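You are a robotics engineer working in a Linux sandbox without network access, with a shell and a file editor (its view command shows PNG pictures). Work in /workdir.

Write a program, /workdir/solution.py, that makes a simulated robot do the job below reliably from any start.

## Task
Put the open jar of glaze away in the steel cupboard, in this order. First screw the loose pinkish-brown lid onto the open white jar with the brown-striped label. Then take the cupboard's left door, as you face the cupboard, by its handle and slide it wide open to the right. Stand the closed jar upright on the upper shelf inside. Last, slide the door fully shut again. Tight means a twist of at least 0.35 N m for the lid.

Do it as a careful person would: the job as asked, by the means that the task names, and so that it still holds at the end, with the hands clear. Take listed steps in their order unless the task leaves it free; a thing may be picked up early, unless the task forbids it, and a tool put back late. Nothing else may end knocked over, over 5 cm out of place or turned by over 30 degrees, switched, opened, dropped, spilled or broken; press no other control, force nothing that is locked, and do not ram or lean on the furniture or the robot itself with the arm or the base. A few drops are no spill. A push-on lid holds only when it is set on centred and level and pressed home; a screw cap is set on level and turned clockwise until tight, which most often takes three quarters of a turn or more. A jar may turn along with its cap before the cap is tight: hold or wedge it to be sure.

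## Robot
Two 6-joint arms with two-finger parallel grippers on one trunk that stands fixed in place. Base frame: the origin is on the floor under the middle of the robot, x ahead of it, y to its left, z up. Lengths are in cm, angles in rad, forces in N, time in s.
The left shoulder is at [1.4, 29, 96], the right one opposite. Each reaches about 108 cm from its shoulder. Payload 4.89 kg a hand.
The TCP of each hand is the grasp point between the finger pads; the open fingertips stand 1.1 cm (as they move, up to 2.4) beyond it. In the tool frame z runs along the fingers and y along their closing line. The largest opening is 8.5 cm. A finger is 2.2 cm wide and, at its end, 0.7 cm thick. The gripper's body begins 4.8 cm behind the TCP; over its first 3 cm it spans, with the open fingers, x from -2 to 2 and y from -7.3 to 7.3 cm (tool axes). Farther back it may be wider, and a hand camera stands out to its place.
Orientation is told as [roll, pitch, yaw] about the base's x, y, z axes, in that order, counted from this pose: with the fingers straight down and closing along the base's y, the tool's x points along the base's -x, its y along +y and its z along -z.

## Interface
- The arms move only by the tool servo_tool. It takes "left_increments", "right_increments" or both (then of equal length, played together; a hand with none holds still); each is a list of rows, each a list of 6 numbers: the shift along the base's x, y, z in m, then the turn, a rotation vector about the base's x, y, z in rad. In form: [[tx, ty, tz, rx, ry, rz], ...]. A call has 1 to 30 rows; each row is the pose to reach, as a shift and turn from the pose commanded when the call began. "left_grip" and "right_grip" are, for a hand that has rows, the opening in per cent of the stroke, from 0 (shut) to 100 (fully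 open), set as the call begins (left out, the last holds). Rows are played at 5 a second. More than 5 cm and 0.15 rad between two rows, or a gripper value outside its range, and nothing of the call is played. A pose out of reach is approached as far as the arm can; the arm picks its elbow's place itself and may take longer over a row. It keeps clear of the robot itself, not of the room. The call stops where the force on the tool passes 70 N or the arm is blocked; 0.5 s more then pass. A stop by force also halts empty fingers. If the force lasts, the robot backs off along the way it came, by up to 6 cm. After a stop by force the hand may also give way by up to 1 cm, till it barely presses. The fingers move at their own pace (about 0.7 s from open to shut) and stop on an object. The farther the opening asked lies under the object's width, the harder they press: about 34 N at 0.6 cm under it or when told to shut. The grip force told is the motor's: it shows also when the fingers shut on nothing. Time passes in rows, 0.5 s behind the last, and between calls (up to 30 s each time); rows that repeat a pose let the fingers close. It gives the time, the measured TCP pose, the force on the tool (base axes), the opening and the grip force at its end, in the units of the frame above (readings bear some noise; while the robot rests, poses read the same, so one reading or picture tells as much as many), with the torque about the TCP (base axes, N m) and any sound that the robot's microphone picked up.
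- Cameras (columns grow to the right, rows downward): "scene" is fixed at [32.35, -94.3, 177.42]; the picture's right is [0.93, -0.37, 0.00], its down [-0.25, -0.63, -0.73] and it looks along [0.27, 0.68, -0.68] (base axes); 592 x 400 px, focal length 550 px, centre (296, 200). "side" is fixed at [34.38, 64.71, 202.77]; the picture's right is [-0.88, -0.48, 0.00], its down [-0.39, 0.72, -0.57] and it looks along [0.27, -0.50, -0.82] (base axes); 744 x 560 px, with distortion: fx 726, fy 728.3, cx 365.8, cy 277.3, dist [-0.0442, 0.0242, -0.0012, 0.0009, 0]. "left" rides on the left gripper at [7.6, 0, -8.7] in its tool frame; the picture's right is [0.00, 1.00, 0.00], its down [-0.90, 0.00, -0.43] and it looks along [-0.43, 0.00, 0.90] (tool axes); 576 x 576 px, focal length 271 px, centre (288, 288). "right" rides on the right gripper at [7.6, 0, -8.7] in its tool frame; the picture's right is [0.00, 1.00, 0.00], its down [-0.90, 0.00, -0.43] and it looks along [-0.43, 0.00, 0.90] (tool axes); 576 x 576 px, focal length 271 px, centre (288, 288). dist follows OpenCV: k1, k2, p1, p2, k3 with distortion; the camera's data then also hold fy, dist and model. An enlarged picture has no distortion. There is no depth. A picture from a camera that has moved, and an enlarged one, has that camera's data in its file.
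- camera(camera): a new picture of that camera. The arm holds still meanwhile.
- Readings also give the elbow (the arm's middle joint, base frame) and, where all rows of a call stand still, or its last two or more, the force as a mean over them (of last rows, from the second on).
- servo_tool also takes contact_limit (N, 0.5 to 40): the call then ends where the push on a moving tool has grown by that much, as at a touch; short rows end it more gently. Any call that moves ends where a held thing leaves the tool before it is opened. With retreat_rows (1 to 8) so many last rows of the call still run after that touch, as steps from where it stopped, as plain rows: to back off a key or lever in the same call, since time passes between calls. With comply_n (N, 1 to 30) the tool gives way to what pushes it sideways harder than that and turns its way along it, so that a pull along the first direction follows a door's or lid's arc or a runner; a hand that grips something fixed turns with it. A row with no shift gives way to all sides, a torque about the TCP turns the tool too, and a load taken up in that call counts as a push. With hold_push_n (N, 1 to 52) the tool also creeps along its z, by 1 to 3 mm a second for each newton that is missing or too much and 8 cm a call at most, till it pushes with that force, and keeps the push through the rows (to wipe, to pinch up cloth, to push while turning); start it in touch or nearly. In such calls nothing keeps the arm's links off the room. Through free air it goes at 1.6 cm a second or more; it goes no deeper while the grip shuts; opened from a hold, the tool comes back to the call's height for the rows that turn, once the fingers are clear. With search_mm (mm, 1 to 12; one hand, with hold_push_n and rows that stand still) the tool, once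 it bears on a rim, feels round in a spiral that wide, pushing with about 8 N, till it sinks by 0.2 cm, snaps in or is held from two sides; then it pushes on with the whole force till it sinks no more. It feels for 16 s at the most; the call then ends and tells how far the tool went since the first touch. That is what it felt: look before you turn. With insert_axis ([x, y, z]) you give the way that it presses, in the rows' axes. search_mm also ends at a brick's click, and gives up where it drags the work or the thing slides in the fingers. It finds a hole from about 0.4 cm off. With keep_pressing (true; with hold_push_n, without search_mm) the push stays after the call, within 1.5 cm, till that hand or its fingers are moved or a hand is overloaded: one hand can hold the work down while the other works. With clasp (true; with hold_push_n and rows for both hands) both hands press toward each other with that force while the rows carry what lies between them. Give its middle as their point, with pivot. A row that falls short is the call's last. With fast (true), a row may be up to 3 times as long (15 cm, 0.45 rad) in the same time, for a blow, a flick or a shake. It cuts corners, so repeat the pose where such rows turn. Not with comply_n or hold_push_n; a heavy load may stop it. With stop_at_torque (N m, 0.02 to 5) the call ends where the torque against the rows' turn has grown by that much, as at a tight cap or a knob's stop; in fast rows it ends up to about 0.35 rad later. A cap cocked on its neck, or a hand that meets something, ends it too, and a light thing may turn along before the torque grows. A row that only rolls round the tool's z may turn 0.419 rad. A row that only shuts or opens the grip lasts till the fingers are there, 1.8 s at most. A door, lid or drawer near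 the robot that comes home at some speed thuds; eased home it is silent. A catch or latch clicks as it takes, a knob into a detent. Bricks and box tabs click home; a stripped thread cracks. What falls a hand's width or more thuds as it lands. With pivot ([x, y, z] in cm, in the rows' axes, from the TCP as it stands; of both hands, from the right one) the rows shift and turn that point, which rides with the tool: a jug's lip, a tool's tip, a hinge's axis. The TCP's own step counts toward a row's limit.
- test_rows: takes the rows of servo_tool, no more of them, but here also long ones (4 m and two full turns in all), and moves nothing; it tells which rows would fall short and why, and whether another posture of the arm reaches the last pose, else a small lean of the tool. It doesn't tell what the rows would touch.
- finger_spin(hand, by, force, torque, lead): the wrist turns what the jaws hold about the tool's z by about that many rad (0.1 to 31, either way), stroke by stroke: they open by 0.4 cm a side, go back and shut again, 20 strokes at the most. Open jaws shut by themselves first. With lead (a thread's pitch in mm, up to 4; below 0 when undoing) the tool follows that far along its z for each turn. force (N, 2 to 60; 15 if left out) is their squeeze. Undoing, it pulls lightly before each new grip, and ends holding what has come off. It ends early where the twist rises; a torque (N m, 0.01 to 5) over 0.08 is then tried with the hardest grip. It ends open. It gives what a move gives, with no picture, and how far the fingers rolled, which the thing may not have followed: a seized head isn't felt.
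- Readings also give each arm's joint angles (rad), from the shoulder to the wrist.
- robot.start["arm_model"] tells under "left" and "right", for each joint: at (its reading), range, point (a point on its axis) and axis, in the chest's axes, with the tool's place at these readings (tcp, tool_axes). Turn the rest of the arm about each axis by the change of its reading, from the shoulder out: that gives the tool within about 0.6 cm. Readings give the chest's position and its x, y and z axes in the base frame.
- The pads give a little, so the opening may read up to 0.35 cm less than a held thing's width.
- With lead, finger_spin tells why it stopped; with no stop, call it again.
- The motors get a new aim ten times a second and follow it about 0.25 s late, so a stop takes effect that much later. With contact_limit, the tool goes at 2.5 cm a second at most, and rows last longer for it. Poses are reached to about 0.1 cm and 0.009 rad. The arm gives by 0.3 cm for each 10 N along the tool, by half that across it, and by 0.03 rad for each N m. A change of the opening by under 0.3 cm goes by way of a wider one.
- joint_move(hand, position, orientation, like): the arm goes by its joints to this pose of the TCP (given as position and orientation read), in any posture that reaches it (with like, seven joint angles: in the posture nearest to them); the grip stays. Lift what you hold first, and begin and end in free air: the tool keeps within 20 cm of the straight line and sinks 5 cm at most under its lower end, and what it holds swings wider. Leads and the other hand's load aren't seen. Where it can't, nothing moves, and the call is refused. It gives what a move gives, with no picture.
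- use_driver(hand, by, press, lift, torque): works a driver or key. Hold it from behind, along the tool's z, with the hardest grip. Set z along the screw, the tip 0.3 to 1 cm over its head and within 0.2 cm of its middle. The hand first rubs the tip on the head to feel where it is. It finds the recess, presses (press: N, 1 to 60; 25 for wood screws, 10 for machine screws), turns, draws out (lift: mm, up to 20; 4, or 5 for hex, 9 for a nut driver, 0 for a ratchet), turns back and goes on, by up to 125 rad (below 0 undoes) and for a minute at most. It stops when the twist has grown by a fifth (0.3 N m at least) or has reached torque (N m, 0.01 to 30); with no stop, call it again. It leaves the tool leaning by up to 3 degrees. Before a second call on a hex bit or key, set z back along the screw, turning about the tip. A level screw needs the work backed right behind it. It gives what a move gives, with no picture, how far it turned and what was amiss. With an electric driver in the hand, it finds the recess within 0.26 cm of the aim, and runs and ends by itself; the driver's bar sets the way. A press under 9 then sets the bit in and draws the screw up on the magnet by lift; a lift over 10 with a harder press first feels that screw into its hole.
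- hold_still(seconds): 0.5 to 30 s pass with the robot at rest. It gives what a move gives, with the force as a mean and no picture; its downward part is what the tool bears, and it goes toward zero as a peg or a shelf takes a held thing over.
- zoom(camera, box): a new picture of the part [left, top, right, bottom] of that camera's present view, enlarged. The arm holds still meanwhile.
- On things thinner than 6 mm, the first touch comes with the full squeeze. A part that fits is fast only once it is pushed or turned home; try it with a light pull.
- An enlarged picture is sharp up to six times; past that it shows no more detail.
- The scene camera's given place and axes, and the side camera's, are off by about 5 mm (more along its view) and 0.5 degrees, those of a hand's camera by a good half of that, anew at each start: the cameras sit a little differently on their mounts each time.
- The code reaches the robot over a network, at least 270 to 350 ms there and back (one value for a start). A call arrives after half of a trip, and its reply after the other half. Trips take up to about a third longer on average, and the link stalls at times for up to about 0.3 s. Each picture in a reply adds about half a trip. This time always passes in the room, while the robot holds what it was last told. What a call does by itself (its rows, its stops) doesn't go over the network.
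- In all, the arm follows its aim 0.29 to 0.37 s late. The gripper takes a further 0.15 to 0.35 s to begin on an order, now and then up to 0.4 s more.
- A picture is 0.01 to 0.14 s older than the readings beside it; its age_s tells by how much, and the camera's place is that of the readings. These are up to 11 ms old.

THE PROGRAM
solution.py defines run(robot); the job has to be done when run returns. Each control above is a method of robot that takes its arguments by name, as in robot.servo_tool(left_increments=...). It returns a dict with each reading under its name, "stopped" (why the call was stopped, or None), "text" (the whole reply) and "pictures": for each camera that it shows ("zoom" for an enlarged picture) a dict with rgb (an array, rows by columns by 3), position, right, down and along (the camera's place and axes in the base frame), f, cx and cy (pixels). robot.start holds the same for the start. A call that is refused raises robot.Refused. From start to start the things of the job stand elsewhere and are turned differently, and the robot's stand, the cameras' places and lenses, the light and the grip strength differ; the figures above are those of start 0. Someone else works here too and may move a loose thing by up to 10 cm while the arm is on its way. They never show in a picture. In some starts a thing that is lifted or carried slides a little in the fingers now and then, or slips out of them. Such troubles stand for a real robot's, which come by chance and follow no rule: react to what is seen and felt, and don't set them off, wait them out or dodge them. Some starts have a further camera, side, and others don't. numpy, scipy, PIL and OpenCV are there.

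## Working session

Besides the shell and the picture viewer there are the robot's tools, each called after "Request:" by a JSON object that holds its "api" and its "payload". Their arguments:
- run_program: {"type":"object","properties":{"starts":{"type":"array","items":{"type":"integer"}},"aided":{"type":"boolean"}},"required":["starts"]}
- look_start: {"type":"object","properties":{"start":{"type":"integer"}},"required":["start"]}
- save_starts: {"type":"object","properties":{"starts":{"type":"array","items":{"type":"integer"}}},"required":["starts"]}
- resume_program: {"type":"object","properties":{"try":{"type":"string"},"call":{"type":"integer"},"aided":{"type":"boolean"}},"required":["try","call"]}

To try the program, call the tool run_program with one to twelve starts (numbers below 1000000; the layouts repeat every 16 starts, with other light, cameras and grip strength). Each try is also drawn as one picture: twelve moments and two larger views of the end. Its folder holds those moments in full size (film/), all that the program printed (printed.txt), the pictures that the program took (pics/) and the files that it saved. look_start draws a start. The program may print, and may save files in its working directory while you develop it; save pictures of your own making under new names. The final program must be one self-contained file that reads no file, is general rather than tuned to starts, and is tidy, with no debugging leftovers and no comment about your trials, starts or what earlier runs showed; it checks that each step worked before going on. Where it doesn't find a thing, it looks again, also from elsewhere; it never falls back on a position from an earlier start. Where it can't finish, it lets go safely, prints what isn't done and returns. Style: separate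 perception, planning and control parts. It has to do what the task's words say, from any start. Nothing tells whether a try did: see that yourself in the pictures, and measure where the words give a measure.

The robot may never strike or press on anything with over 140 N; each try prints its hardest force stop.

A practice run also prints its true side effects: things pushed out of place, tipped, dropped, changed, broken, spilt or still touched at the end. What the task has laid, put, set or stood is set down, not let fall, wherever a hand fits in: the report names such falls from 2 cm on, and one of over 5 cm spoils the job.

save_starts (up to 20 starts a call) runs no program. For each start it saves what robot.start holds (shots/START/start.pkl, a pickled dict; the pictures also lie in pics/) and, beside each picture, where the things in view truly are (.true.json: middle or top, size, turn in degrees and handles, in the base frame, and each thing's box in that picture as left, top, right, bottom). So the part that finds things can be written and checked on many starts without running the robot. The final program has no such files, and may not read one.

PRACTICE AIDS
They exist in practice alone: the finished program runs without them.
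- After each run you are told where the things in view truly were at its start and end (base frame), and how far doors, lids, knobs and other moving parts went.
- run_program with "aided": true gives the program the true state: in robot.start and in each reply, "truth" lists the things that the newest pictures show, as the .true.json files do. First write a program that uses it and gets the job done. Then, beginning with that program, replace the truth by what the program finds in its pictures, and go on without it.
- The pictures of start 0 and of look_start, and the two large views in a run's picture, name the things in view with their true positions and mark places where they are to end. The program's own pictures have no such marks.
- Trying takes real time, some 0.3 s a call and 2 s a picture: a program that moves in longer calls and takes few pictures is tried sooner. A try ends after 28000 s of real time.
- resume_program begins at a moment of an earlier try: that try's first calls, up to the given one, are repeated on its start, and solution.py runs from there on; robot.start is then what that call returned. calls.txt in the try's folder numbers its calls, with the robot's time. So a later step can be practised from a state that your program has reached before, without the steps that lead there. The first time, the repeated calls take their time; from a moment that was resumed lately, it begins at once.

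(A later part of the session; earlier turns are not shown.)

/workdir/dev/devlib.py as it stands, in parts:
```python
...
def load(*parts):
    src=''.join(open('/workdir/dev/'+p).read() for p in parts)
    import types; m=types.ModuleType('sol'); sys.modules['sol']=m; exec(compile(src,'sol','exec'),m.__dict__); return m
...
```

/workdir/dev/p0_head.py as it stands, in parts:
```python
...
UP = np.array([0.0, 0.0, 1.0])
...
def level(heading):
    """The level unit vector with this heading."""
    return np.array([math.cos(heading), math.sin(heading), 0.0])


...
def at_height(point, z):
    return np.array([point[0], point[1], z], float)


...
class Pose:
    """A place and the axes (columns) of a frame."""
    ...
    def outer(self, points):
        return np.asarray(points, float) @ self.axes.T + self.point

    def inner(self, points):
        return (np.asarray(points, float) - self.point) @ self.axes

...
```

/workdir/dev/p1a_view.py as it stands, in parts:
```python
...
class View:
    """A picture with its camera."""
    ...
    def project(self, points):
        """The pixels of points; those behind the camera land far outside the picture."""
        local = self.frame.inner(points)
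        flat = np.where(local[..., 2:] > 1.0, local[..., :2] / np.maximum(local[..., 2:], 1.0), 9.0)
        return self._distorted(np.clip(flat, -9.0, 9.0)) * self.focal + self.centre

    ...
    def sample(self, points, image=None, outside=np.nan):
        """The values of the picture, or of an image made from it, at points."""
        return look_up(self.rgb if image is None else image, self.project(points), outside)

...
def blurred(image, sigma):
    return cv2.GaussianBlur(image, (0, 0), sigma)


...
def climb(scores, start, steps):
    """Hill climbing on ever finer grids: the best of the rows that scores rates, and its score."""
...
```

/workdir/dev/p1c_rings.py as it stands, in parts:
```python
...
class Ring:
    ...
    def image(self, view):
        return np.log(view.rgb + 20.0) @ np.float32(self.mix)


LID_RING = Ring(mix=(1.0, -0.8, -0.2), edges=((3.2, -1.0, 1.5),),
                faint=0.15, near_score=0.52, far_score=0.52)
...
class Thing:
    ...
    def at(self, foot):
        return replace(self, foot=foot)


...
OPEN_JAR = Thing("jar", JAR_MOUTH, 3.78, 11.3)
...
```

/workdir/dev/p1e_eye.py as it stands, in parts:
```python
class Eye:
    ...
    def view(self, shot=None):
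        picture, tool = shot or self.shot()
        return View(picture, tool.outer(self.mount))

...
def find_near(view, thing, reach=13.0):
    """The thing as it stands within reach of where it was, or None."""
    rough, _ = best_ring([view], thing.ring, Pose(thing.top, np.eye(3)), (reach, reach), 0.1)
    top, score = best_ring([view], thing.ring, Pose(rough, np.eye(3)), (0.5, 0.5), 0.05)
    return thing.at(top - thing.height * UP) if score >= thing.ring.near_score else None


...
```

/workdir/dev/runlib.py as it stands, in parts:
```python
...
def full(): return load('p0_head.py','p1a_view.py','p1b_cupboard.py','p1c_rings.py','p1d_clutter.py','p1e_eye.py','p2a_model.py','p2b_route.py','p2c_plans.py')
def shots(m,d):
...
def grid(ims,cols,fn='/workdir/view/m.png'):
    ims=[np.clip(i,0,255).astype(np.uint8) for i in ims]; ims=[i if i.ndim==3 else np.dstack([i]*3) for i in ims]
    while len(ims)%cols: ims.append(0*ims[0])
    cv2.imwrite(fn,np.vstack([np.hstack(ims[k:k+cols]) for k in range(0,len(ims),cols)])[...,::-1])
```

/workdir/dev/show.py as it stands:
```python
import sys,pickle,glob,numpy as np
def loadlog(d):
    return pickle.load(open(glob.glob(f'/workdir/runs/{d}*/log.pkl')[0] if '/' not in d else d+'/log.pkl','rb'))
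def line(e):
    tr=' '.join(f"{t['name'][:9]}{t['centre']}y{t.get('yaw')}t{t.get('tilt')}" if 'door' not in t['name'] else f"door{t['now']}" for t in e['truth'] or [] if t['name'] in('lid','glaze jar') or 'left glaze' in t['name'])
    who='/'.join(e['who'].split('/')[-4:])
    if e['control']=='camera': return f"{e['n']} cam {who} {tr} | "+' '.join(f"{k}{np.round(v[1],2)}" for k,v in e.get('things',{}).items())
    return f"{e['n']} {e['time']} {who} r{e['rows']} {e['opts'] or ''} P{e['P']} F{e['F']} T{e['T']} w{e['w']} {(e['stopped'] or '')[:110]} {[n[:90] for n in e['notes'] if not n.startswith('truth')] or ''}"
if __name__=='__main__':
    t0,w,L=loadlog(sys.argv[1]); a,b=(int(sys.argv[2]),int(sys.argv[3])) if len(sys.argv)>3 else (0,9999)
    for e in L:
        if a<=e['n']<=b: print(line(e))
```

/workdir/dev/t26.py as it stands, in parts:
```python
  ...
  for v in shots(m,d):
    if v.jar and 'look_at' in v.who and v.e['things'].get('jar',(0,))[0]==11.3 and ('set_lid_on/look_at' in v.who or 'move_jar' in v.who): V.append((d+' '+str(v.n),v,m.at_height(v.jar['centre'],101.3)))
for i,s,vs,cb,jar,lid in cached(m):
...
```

View /workdir/view/m.png

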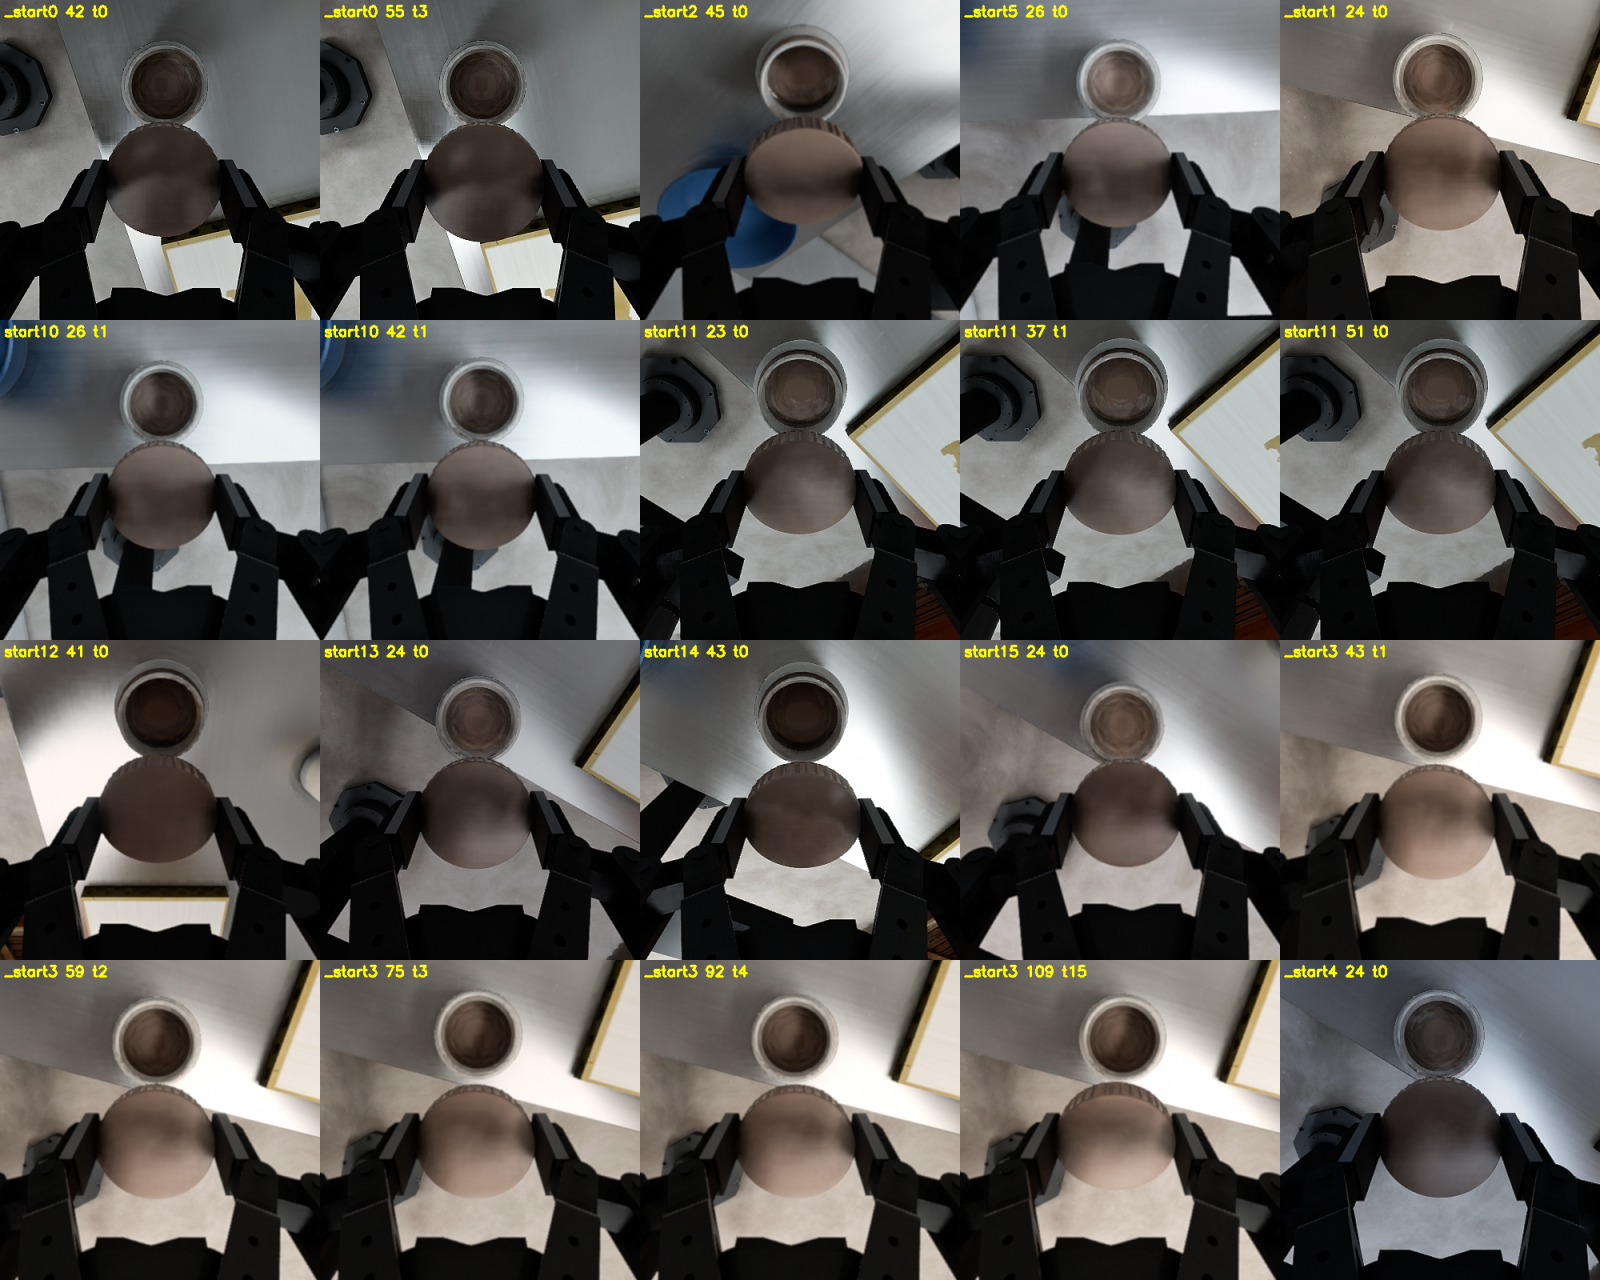

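```bash
cd /workdir/dev && cat > t36.py <<'E'
from runlib import *
import os,time
m=full(); UP=m.UP; S=[]
if not os.path.exists('/tmp/inhand.pkl'):
  for d in sorted(glob.glob('/workdir/runs/01[56]_*')):
    if not os.path.exists(d+'/log.pkl'): continue
    for v in shots(m,d):
        ld=v.e.get('load')
        if ld and ld[0]=='lid' and v.lid and v.e['w']>6 and ('look_at' in v.who):
            S.append((d[-7:],v.n,{k:x for k,x in dict(v.e['pic'],rgb=v.rgb.astype(np.uint8)).items()},v.frame.point,v.tool.point,v.tool.axes,ld,v.lid,v.jar))
  pickle.dump(S,open('/tmp/inhand.pkl','wb'))
S=pickle.load(open('/tmp/inhand.pkl','rb'))
def fit(view,frame,hinge,R=3.22,mode=0):
    ang=np.linspace(0,math.tau,90,endpoint=False); out=np.column_stack([np.cos(ang),np.sin(ang),0*ang])@frame.axes.T
    facing=((view.frame.point-frame.point-R*out)*out).sum(1)>0
    rim=R*out+np.where(facing,-0.75,0.75)[:,None]*frame.axes[:,2]
    logs=np.log(view.rgb+20); img=m.LID_RING.image(view); grey=logs.mean(-1)
    p=np.zeros(4)
    for sigma,steps in ((3.0,(0.3,0.2,0.1)),(0.8,(0.05,0.03,0.015))):
        I=m.blurred(img,sigma); Gy=m.blurred(grey,sigma); w=0.04*max(sigma,1)
        def sc(P):
            Rm=Rotation.from_rotvec(P[:,3:]/3*hinge).as_matrix()
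            a,b=(np.einsum('nij,kj->nki',Rm,rim+s*w*out)+frame.point+P[:,None,:3] for s in (-1,1))
            c=view.sample(a,I,0)-view.sample(b,I,0); g=view.sample(a,Gy,0)-view.sample(b,Gy,0)
            if mode==0: s=np.tanh(c/0.1)
            elif mode==1: s=np.tanh(c/0.1)+np.tanh(np.abs(g)/0.5)
            else: s=np.tanh(c/0.1)+(sigma<2)*2*np.tanh(np.abs(g)/0.5)
            return s.mean(1)
        p,s=m.climb(sc,p,steps)
    return p,s
for mode in (0,1,2):
  E=[]; t=time.time()
  for name,n,pic,place,P,A,ld,lid,jar in S:
    v=m.View(pic,place); T=m.Pose(P,A); G=m.Pose(ld[3],ld[4])
    fr=m.Pose(T.outer(G.inner(ld[2]+0.75*UP)),A@G.axes.T); p,s=fit(v,fr,A[:,1],mode=mode)
    h=m.level(T.heading); B=np.array([h,np.cross(UP,h),UP]); e=B@(fr.point+p[:3]-lid['centre']); e0=B@(fr.point-lid['centre'])
    J=m.find_near(v,m.OPEN_JAR.at(m.at_height(jar['centre'],90))); ej=B@(J.foot-m.at_height(jar['centre'],90))
    E.append([*e,*e0,*ej[:2],*(e-ej)[:2],*(e0-ej)[:2]])
    if mode==1: print(name,n,'fit',e.round(2),'nofit',e0.round(2),'jar',ej[:2].round(2),'tilt',round(math.degrees(p[3]/3),1),lid['tilt'],round(s,2))
  print(mode,'mean',np.mean(E,0).round(2),'\n  std',np.std(E,0).round(2),time.time()-t)
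E
python3 t36.py
```

```text
0 mean [-0.07  0.01 -0.42  0.09  0.01 -0.05 -0.01 -0.02 -0.07  0.03  0.09  0.03] 
  std [0.08 0.03 0.12 0.19 0.03 0.15 0.03 0.05 0.08 0.07 0.19 0.06] 4.812793731689453
_start0 42 fit [-0.01 -0.01 -0.26] nofit [-0.01 -0.01  0.05] jar [ 0.01 -0.04] tilt -4.0 0 0.98
_start0 55 fit [-0.07  0.02 -0.25] nofit [-0.16  0.01 -0.45] jar [-0.01  0.01] tilt -4.6 3 1.0
_start2 45 fit [-0.18  0.03 -0.41] nofit [-0.08  0.03 -0.12] jar [-0.06 -0.07] tilt -1.6 0 0.81
_start5 26 fit [ 0.02  0.01 -0.39] nofit [ 0.01 -0.03  0.03] jar [-0.01 -0.08] tilt -11.7 0 0.78
_start1 24 fit [-0.03  0.01 -0.37] nofit [ 0.02 -0.    0.02] jar [-0.05 -0.02] tilt -5.9 0 0.93
start10 26 fit [ 0.02 -0.   -0.43] nofit [ 0.17 -0.01  0.04] jar [ 0.02 -0.06] tilt -8.9 1 0.83
start10 42 fit [-0.01  0.05 -0.41] nofit [0.11 0.04 0.01] jar [ 0.07 -0.11] tilt -10.0 1 0.83
start11 23 fit [-0.18  0.06 -0.3 ] nofit [-0.08  0.03  0.16] jar [0.01 0.06] tilt -0.5 0 0.87
start11 37 fit [-0.17 -0.05 -0.76] nofit [-0.02 -0.07  0.11] jar [0.06 0.11] tilt -13.6 1 0.55
start11 51 fit [-0.07  0.01 -0.23] nofit [ 0.02 -0.    0.18] jar [-0.    0.06] tilt -0.2 0 0.88
start12 41 fit [-0.2   0.03 -0.37] nofit [-0.1   0.03  0.14] jar [-0.04 -0.07] tilt -0.5 0 0.97
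start13 24 fit [-0.02  0.04 -0.38] nofit [ 0.08  0.04 -0.04] jar [-0.05  0.02] tilt -7.8 0 0.82
start14 43 fit [-0.19 -0.06 -0.36] nofit [ 0.09 -0.04 -0.15] jar [ 0.02 -0.05] tilt -1.1 0 1.12
start15 24 fit [-0.06 -0.02 -0.45] nofit [ 0.   -0.02  0.12] jar [-0.02 -0.05] tilt -11.7 0 0.75
_start3 43 fit [-0.12  0.01 -0.47] nofit [ 0.41  0.03 -0.15] jar [ 0.01 -0.04] tilt -4.0 1 0.79
_start3 59 fit [-0.06 -0.02 -0.53] nofit [ 0.47 -0.01 -0.12] jar [-0.05  0.03] tilt -7.8 2 0.74
_start3 75 fit [-0.1   0.03 -0.55] nofit [ 0.43  0.04 -0.15] jar [-0.04  0.02] tilt -5.9 3 0.74
_start3 92 fit [-0.06  0.01 -0.55] nofit [ 0.47  0.02 -0.16] jar [-0.01 -0.01] tilt -5.9 4 0.71
_start3 109 fit [ 0.04 -0.01 -0.72] nofit [ 0.21  0.05 -0.31] jar [ 0.01 -0.05] tilt -19.6 15 0.54
_start4 24 fit [-0.04  0.01 -0.46] nofit [ 0.09  0.03 -0.07] jar [ 0.02 -0.  ] tilt -9.7 0 0.83
_start6 26 fit [-0.05 -0.02 -0.49] nofit [ 0.08 -0.01 -0.12] jar [-0.03  0.01] tilt -10.0 1 0.96
_start8 40 fit [-0.05  0.02 -0.36] nofit [-0.23  0.04 -0.01] jar [-0.04 -0.07] tilt -5.9 1 0.95
_start8 56 fit [-0.    0.01 -0.3 ] nofit [-0.02  0.02  0.01] jar [0.04 0.  ] tilt -5.4 1 0.96
_start9 46 fit [-0.    0.04 -0.48] nofit [ 0.17  0.03 -0.11] jar [ 0.   -0.01] tilt -9.7 0 0.8
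1 mean [-0.07  0.01 -0.43  0.09  0.01 -0.05 -0.01 -0.02 -0.06  0.02  0.09  0.03] 
  std [0.07 0.03 0.13 0.19 0.03 0.15 0.03 0.05 0.08 0.06 0.19 0.06] 5.102912187576294
2 mean [-0.06  0.   -0.41  0.09  0.01 -0.05 -0.01 -0.02 -0.05  0.02  0.09  0.03] 
  std [0.07 0.03 0.11 0.19 0.03 0.15 0.03 0.05 0.08 0.06 0.19 0.06] 5.224225282669067
```

```bash
cd /workdir/dev && python3 - <<'E'
src=open('t36.py').read().split('for mode in (0,1,2)')[0]
exec(src)
ims=[]
for k in (2,3,4,12,14,18):
    name,n,pic,place,P,A,ld,lid,jar=S[k]; v=m.View(pic,place); T=m.Pose(P,A)
    ang=np.linspace(0,math.tau,40); c=np.array(lid['centre'],float); cen=v.project(c[None])[0]
    im=cv2.warpAffine(v.rgb,np.array([[2.5,0,250-2.5*cen[0]],[0,2.5,250-2.5*cen[1]]]),(500,500),flags=cv2.INTER_CUBIC)*1.3
    for dz,col in ((0.75,(0,255,0)),(-0.75,(0,200,255))):
        for p in v.project(c+np.column_stack([3.22*np.cos(ang),3.22*np.sin(ang),dz+0*ang])): cv2.circle(im,tuple(np.round((p-cen)*2.5+250).astype(int).tolist()),1,col,-1)
    ims.append(im)
grid(ims,3)
E
```

```text
(no output)
```

View /workdir/view/m.png

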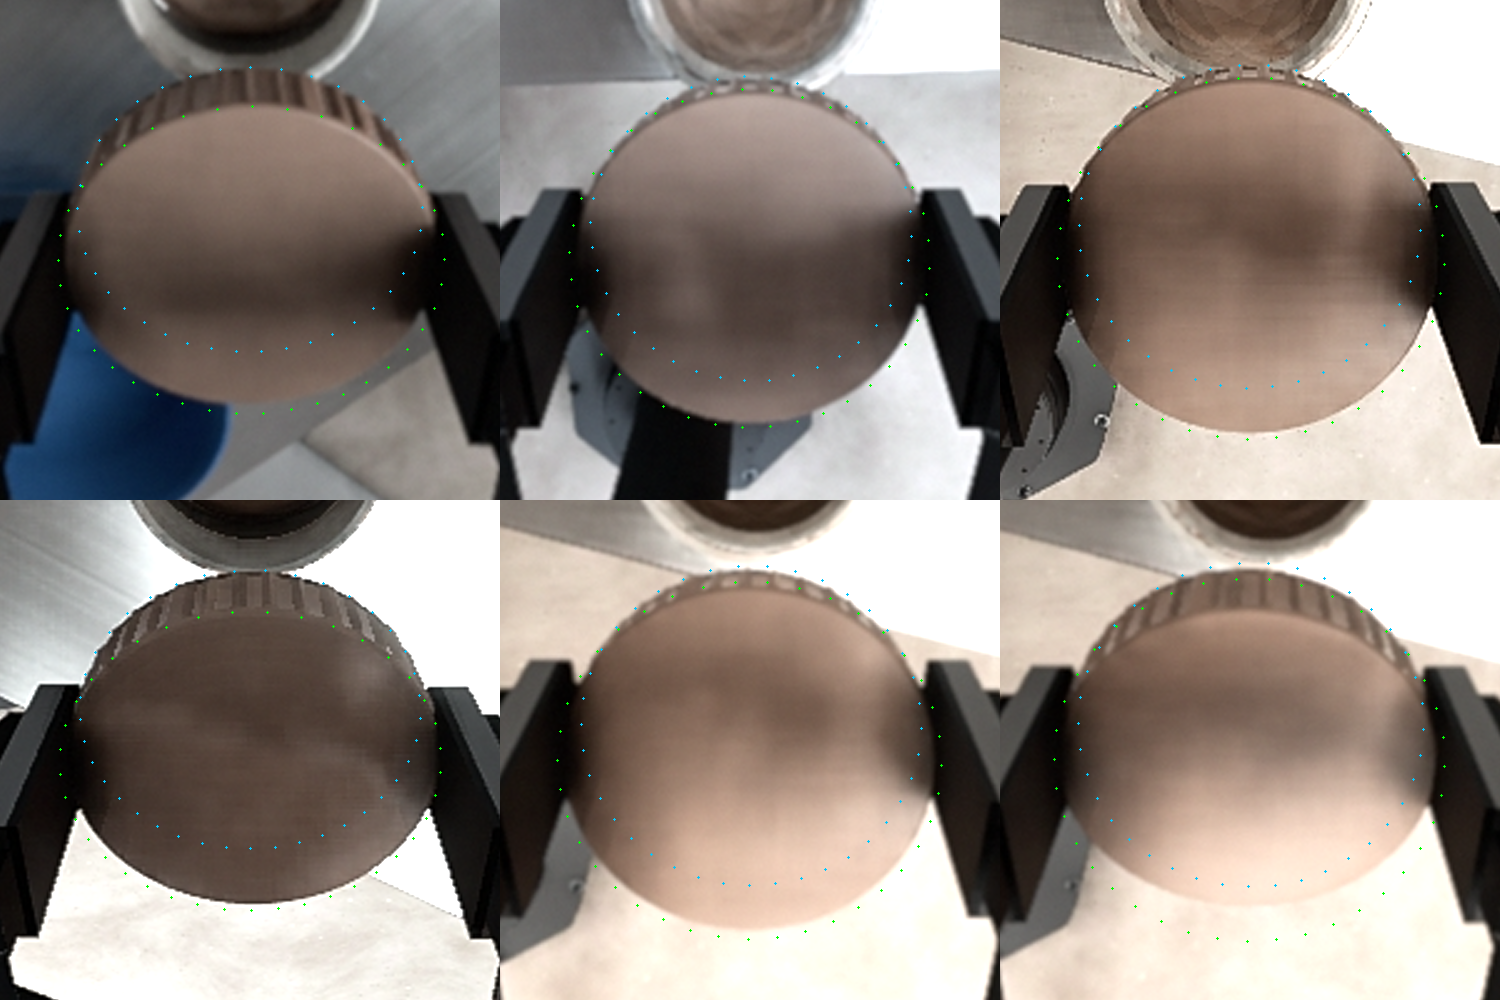

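```bash
cd /workdir/dev && cat > t37.py <<'E'
src=open('t36.py').read().split('def fit')[0]
exec(src)
def fit(view,frame,hinge,Rt,Rb,prior,mode=2):
    ang=np.linspace(0,math.tau,72,endpoint=False); out=np.column_stack([np.cos(ang),np.sin(ang),0*ang])@frame.axes.T
    facing=(((view.frame.point-frame.point-3.2*out)*out).sum(1)>0)[:,None]
    rim=np.where(facing,Rb*out-0.75*frame.axes[:,2],Rt*out+0.75*frame.axes[:,2])
    logs=np.log(view.rgb+20); img=np.dstack([m.LID_RING.image(view),logs.mean(-1)])
    p=np.zeros(4)
    for sigma,steps in ((3.0,(0.3,0.2,0.1)),(0.8,(0.05,0.05,0.03,0.015))):
        I=m.blurred(img,sigma); w=0.04*max(sigma,1)
        def sc(P):
            Rm=Rotation.from_rotvec(P[:,3:]/5*hinge).as_matrix()
            a,b=(view.sample(np.einsum('nij,kj->nki',Rm,rim+s*w*out)+frame.point+P[:,None,:3],I,0) for s in (-1,1))
            c=a-b
            s=np.tanh(c[...,0]/0.1)+(sigma<2)*mode*np.tanh(np.abs(c[...,1])/0.5)
            return s.mean(1)-prior*np.abs(P[:,3])
        p,s=m.climb(sc,p,steps)
    return p,s
JJ={}
for Rt,Rb,prior,mode in ((3.1,3.19,0,2),(3.1,3.19,0.1,2),(3.08,3.17,0.05,2),(3.08,3.2,0.05,2),(3.12,3.17,0.05,2),(3.1,3.17,0.05,0)):
  E=[]; t=time.time(); tl=[]
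  for name,n,pic,place,P,A,ld,lid,jar in S:
    v=m.View(pic,place); T=m.Pose(P,A); G=m.Pose(ld[3],ld[4])
    fr=m.Pose(T.outer(G.inner(ld[2]+0.75*UP)),A@G.axes.T); p,s=fit(v,fr,A[:,1],Rt,Rb,prior,mode)
    h=m.level(T.heading); B=np.array([h,np.cross(UP,h),UP]); e=B@(fr.point+p[:3]-lid['centre']); e0=B@(fr.point-lid['centre'])
    if (name,n) not in JJ: JJ[name,n]=m.find_near(v,m.OPEN_JAR.at(m.at_height(jar['centre'],90)))
    ej=B@(JJ[name,n].foot-m.at_height(jar['centre'],90))
    E.append([*e,*(e-ej)[:2]]); tl.append(f"{math.degrees(p[3]/5):.0f}/{lid['tilt']}")
  print(Rt,Rb,prior,mode,'mean',np.mean(E,0).round(2),'std',np.std(E,0).round(2),' '.join(tl))
E
python3 t37.py
```

```text
3.1 3.19 0 2 mean [ 0.06  0.01 -0.07  0.07  0.03] std [0.07 0.03 0.08 0.07 0.06] 0/0 -7/3 -1/0 -13/0 -10/0 -13/1 -12/1 1/0 1/1 -0/0 0/0 -12/0 1/0 -11/0 -9/1 -9/2 -9/3 2/4 15/15 -2/0 -14/1 -11/1 -10/1 -12/0
3.1 3.19 0.1 2 mean [ 0.    0.01 -0.02  0.01  0.03] std [0.04 0.03 0.08 0.04 0.07] 0/0 -2/3 -0/0 -3/0 0/0 -2/1 -3/1 1/0 0/1 1/0 0/0 0/0 1/0 -2/0 -0/1 2/2 2/3 0/4 1/15 -2/0 -2/1 -3/1 -0/1 -1/0
3.08 3.17 0.05 2 mean [0.04 0.01 0.04 0.05 0.02] std [0.04 0.03 0.08 0.05 0.07] 0/0 -2/3 -0/0 -3/0 -3/0 -3/1 -4/1 2/0 1/1 1/0 0/0 -6/0 1/0 -3/0 0/1 2/2 3/3 2/4 3/15 -2/0 -1/1 -3/1 -2/1 -0/0
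3.08 3.2 0.05 2 mean [-0.    0.01  0.02  0.    0.03] std [0.04 0.03 0.08 0.05 0.07] 0/0 -1/3 0/0 -4/0 0/0 -0/1 -2/1 2/0 1/1 2/0 1/0 -0/0 1/0 -0/0 3/1 3/2 3/3 2/4 2/15 -1/0 -1/1 -3/1 -1/1 0/0
3.12 3.17 0.05 2 mean [ 0.03  0.01 -0.04  0.03  0.02] std [0.05 0.03 0.07 0.05 0.06] -1/0 -3/3 -1/0 -3/0 -2/0 -3/1 -3/1 1/0 0/1 1/0 0/0 -0/0 1/0 -1/0 0/1 -0/2 1/3 1/4 3/15 -1/0 -4/1 -3/1 -3/1 -2/0
3.1 3.17 0.05 0 mean [ 0.02  0.02 -0.03  0.02  0.03] std [0.05 0.04 0.11 0.06 0.08] -2/0 -1/3 0/0 -3/0 -3/0 -2/1 -1/1 2/0 1/1 1/0 0/0 -1/0 -0/0 -1/0 0/1 0/2 0/3 -0/4 0/15 0/0 -6/1 -3/1 0/1 -5/0
```

```bash
cd /workdir/dev && cat > t38.py <<'E'
from runlib import *
import os
m=full(); UP=m.UP
def pose(e): return m.Pose(np.array(e['P']),Rotation.from_euler('xyz',e['O']).as_matrix()@m.FINGERS_DOWN)
for d in sorted(glob.glob('/workdir/runs/01[56]_*')):
    if not os.path.exists(d+'/log.pkl'): continue
    t0,w,L=loadlog(d); V={v.n:v for v in shots(m,d)}; last=None
    for i,e in enumerate(L):
        if e['n'] in V and V[e['n']].lid and V[e['n']].jar and 'set_lid_on/look_at' in e['who']: last=V[e['n']]
        if 'set_lid_on/set_down' in e['who'] and e['stopped']:
            T=pose(e); c=T.outer(pose(last.e).inner(last.lid['centre'])); off=c-last.jar['centre']
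            p=[x for x in L[:i] if x['who'].endswith('set_lid_on/servo')][-1]
            F=np.subtract(e['F'],p['F']); M=np.subtract(e['T'],p['T'])*100-np.cross(c-0.75*UP-T.point,F)
            print(d[-7:],e['n'],'lid z',round(c[2],2),'off',off[:2].round(2),'F',F.round(1),'contact at',(np.array([-M[1],M[0]])/F[2]).round(1))
E
python3 t38.py
```

```text
_start0 44 lid z 102.0 off [0.03 0.1 ] F [ 1.2 -0.9  2.1] contact at [-1.8 -0.6]
_start0 58 lid z 101.36 off [0.01 0.17] F [ 0.7 -1.1  1. ] contact at [-4.3  1.7]
_start2 48 lid z 101.3 off [ 0.07 -0.07] F [1.  0.9 1.1] contact at [ 2.7 -6.1]
_start5 29 lid z 101.18 off [-0.   -0.05] F [ 0.5 -1.   0.7] contact at [-0.3 14.6]
_start1 27 lid z 101.26 off [-0.08 -0.04] F [-0.8 -1.2  0.4] contact at [-0.6 14.2]
start10 28 lid z 102.0 off [-0.22 -0.02] F [1.3 0.3 0.1] contact at [-79.2  33.2]
start10 44 lid z 102.0 off [-0.05 -0.12] F [ 0.2 -0.9  0.6] contact at [-4.1  3.4]
start11 25 lid z 102.05 off [0.   0.16] F [-0.3  0.2 -0.5] contact at [ 2.6 -7.2]
start11 39 lid z 102.09 off [-0.09  0.21] F [-0.4  0.6  0.7] contact at [-0.2 -4.8]
start11 54 lid z 101.21 off [-0.02 -0.19] F [-0.1  0.7  0.7] contact at [-5.4  0.6]
start12 44 lid z 101.23 off [0.17 0.15] F [-1.  -0.3  1.8] contact at [ 1.2 -1.4]
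start13 27 lid z 101.2 off [-0.03 -0.03] F [ 0.3 -0.8  1.8] contact at [0.7 3.8]
start14 45 lid z 102.05 off [-0.16  0.01] F [ 0.5  0.3 -0.2] contact at [-0.2 17.9]
start15 27 lid z 101.18 off [0.02 0.02] F [-1.4  1.1  0.2] contact at [ 21.2 -17.9]
_start3 45 lid z 102.08 off [-0.44 -0.11] F [ 0.1 -0.8 -0.1] contact at [ 32.3 -46.4]
_start3 61 lid z 102.03 off [-0.47 -0.03] F [0.1 1.5 0.9] contact at [ 1.2 -2.3]
_start3 78 lid z 102.0 off [-0.42 -0.12] F [-0.7 -0.3  1.8] contact at [-0.   5.5]
_start3 95 lid z 101.93 off [-0.43 -0.15] F [-0.2  1.2  1.3] contact at [0.7 0.5]
_start3 111 lid z 102.78 off [-0.16 -0.16] F [ 0.5 -0.5  0.5] contact at [ 2.2 -4. ]
_start4 27 lid z 101.27 off [0.04 0.04] F [-0.5 -2.5  0.5] contact at [12.1 10.7]
_start6 29 lid z 101.25 off [-0.1  -0.01] F [-1.1  0.1 -0.1] contact at [ -83.  -117.9]
_start8 42 lid z 102.07 off [ 0.15 -0.06] F [0.1 0.6 0.7] contact at [-13.5  -3.2]
_start8 59 lid z 101.23 off [ 0.07 -0.05] F [-0.2  0.7  0.7] contact at [ 4.8 -5. ]
_start9 49 lid z 101.17 off [-0.09 -0.11] F [-0.9  0.5 -0.4] contact at [-7.2 10.2]
```

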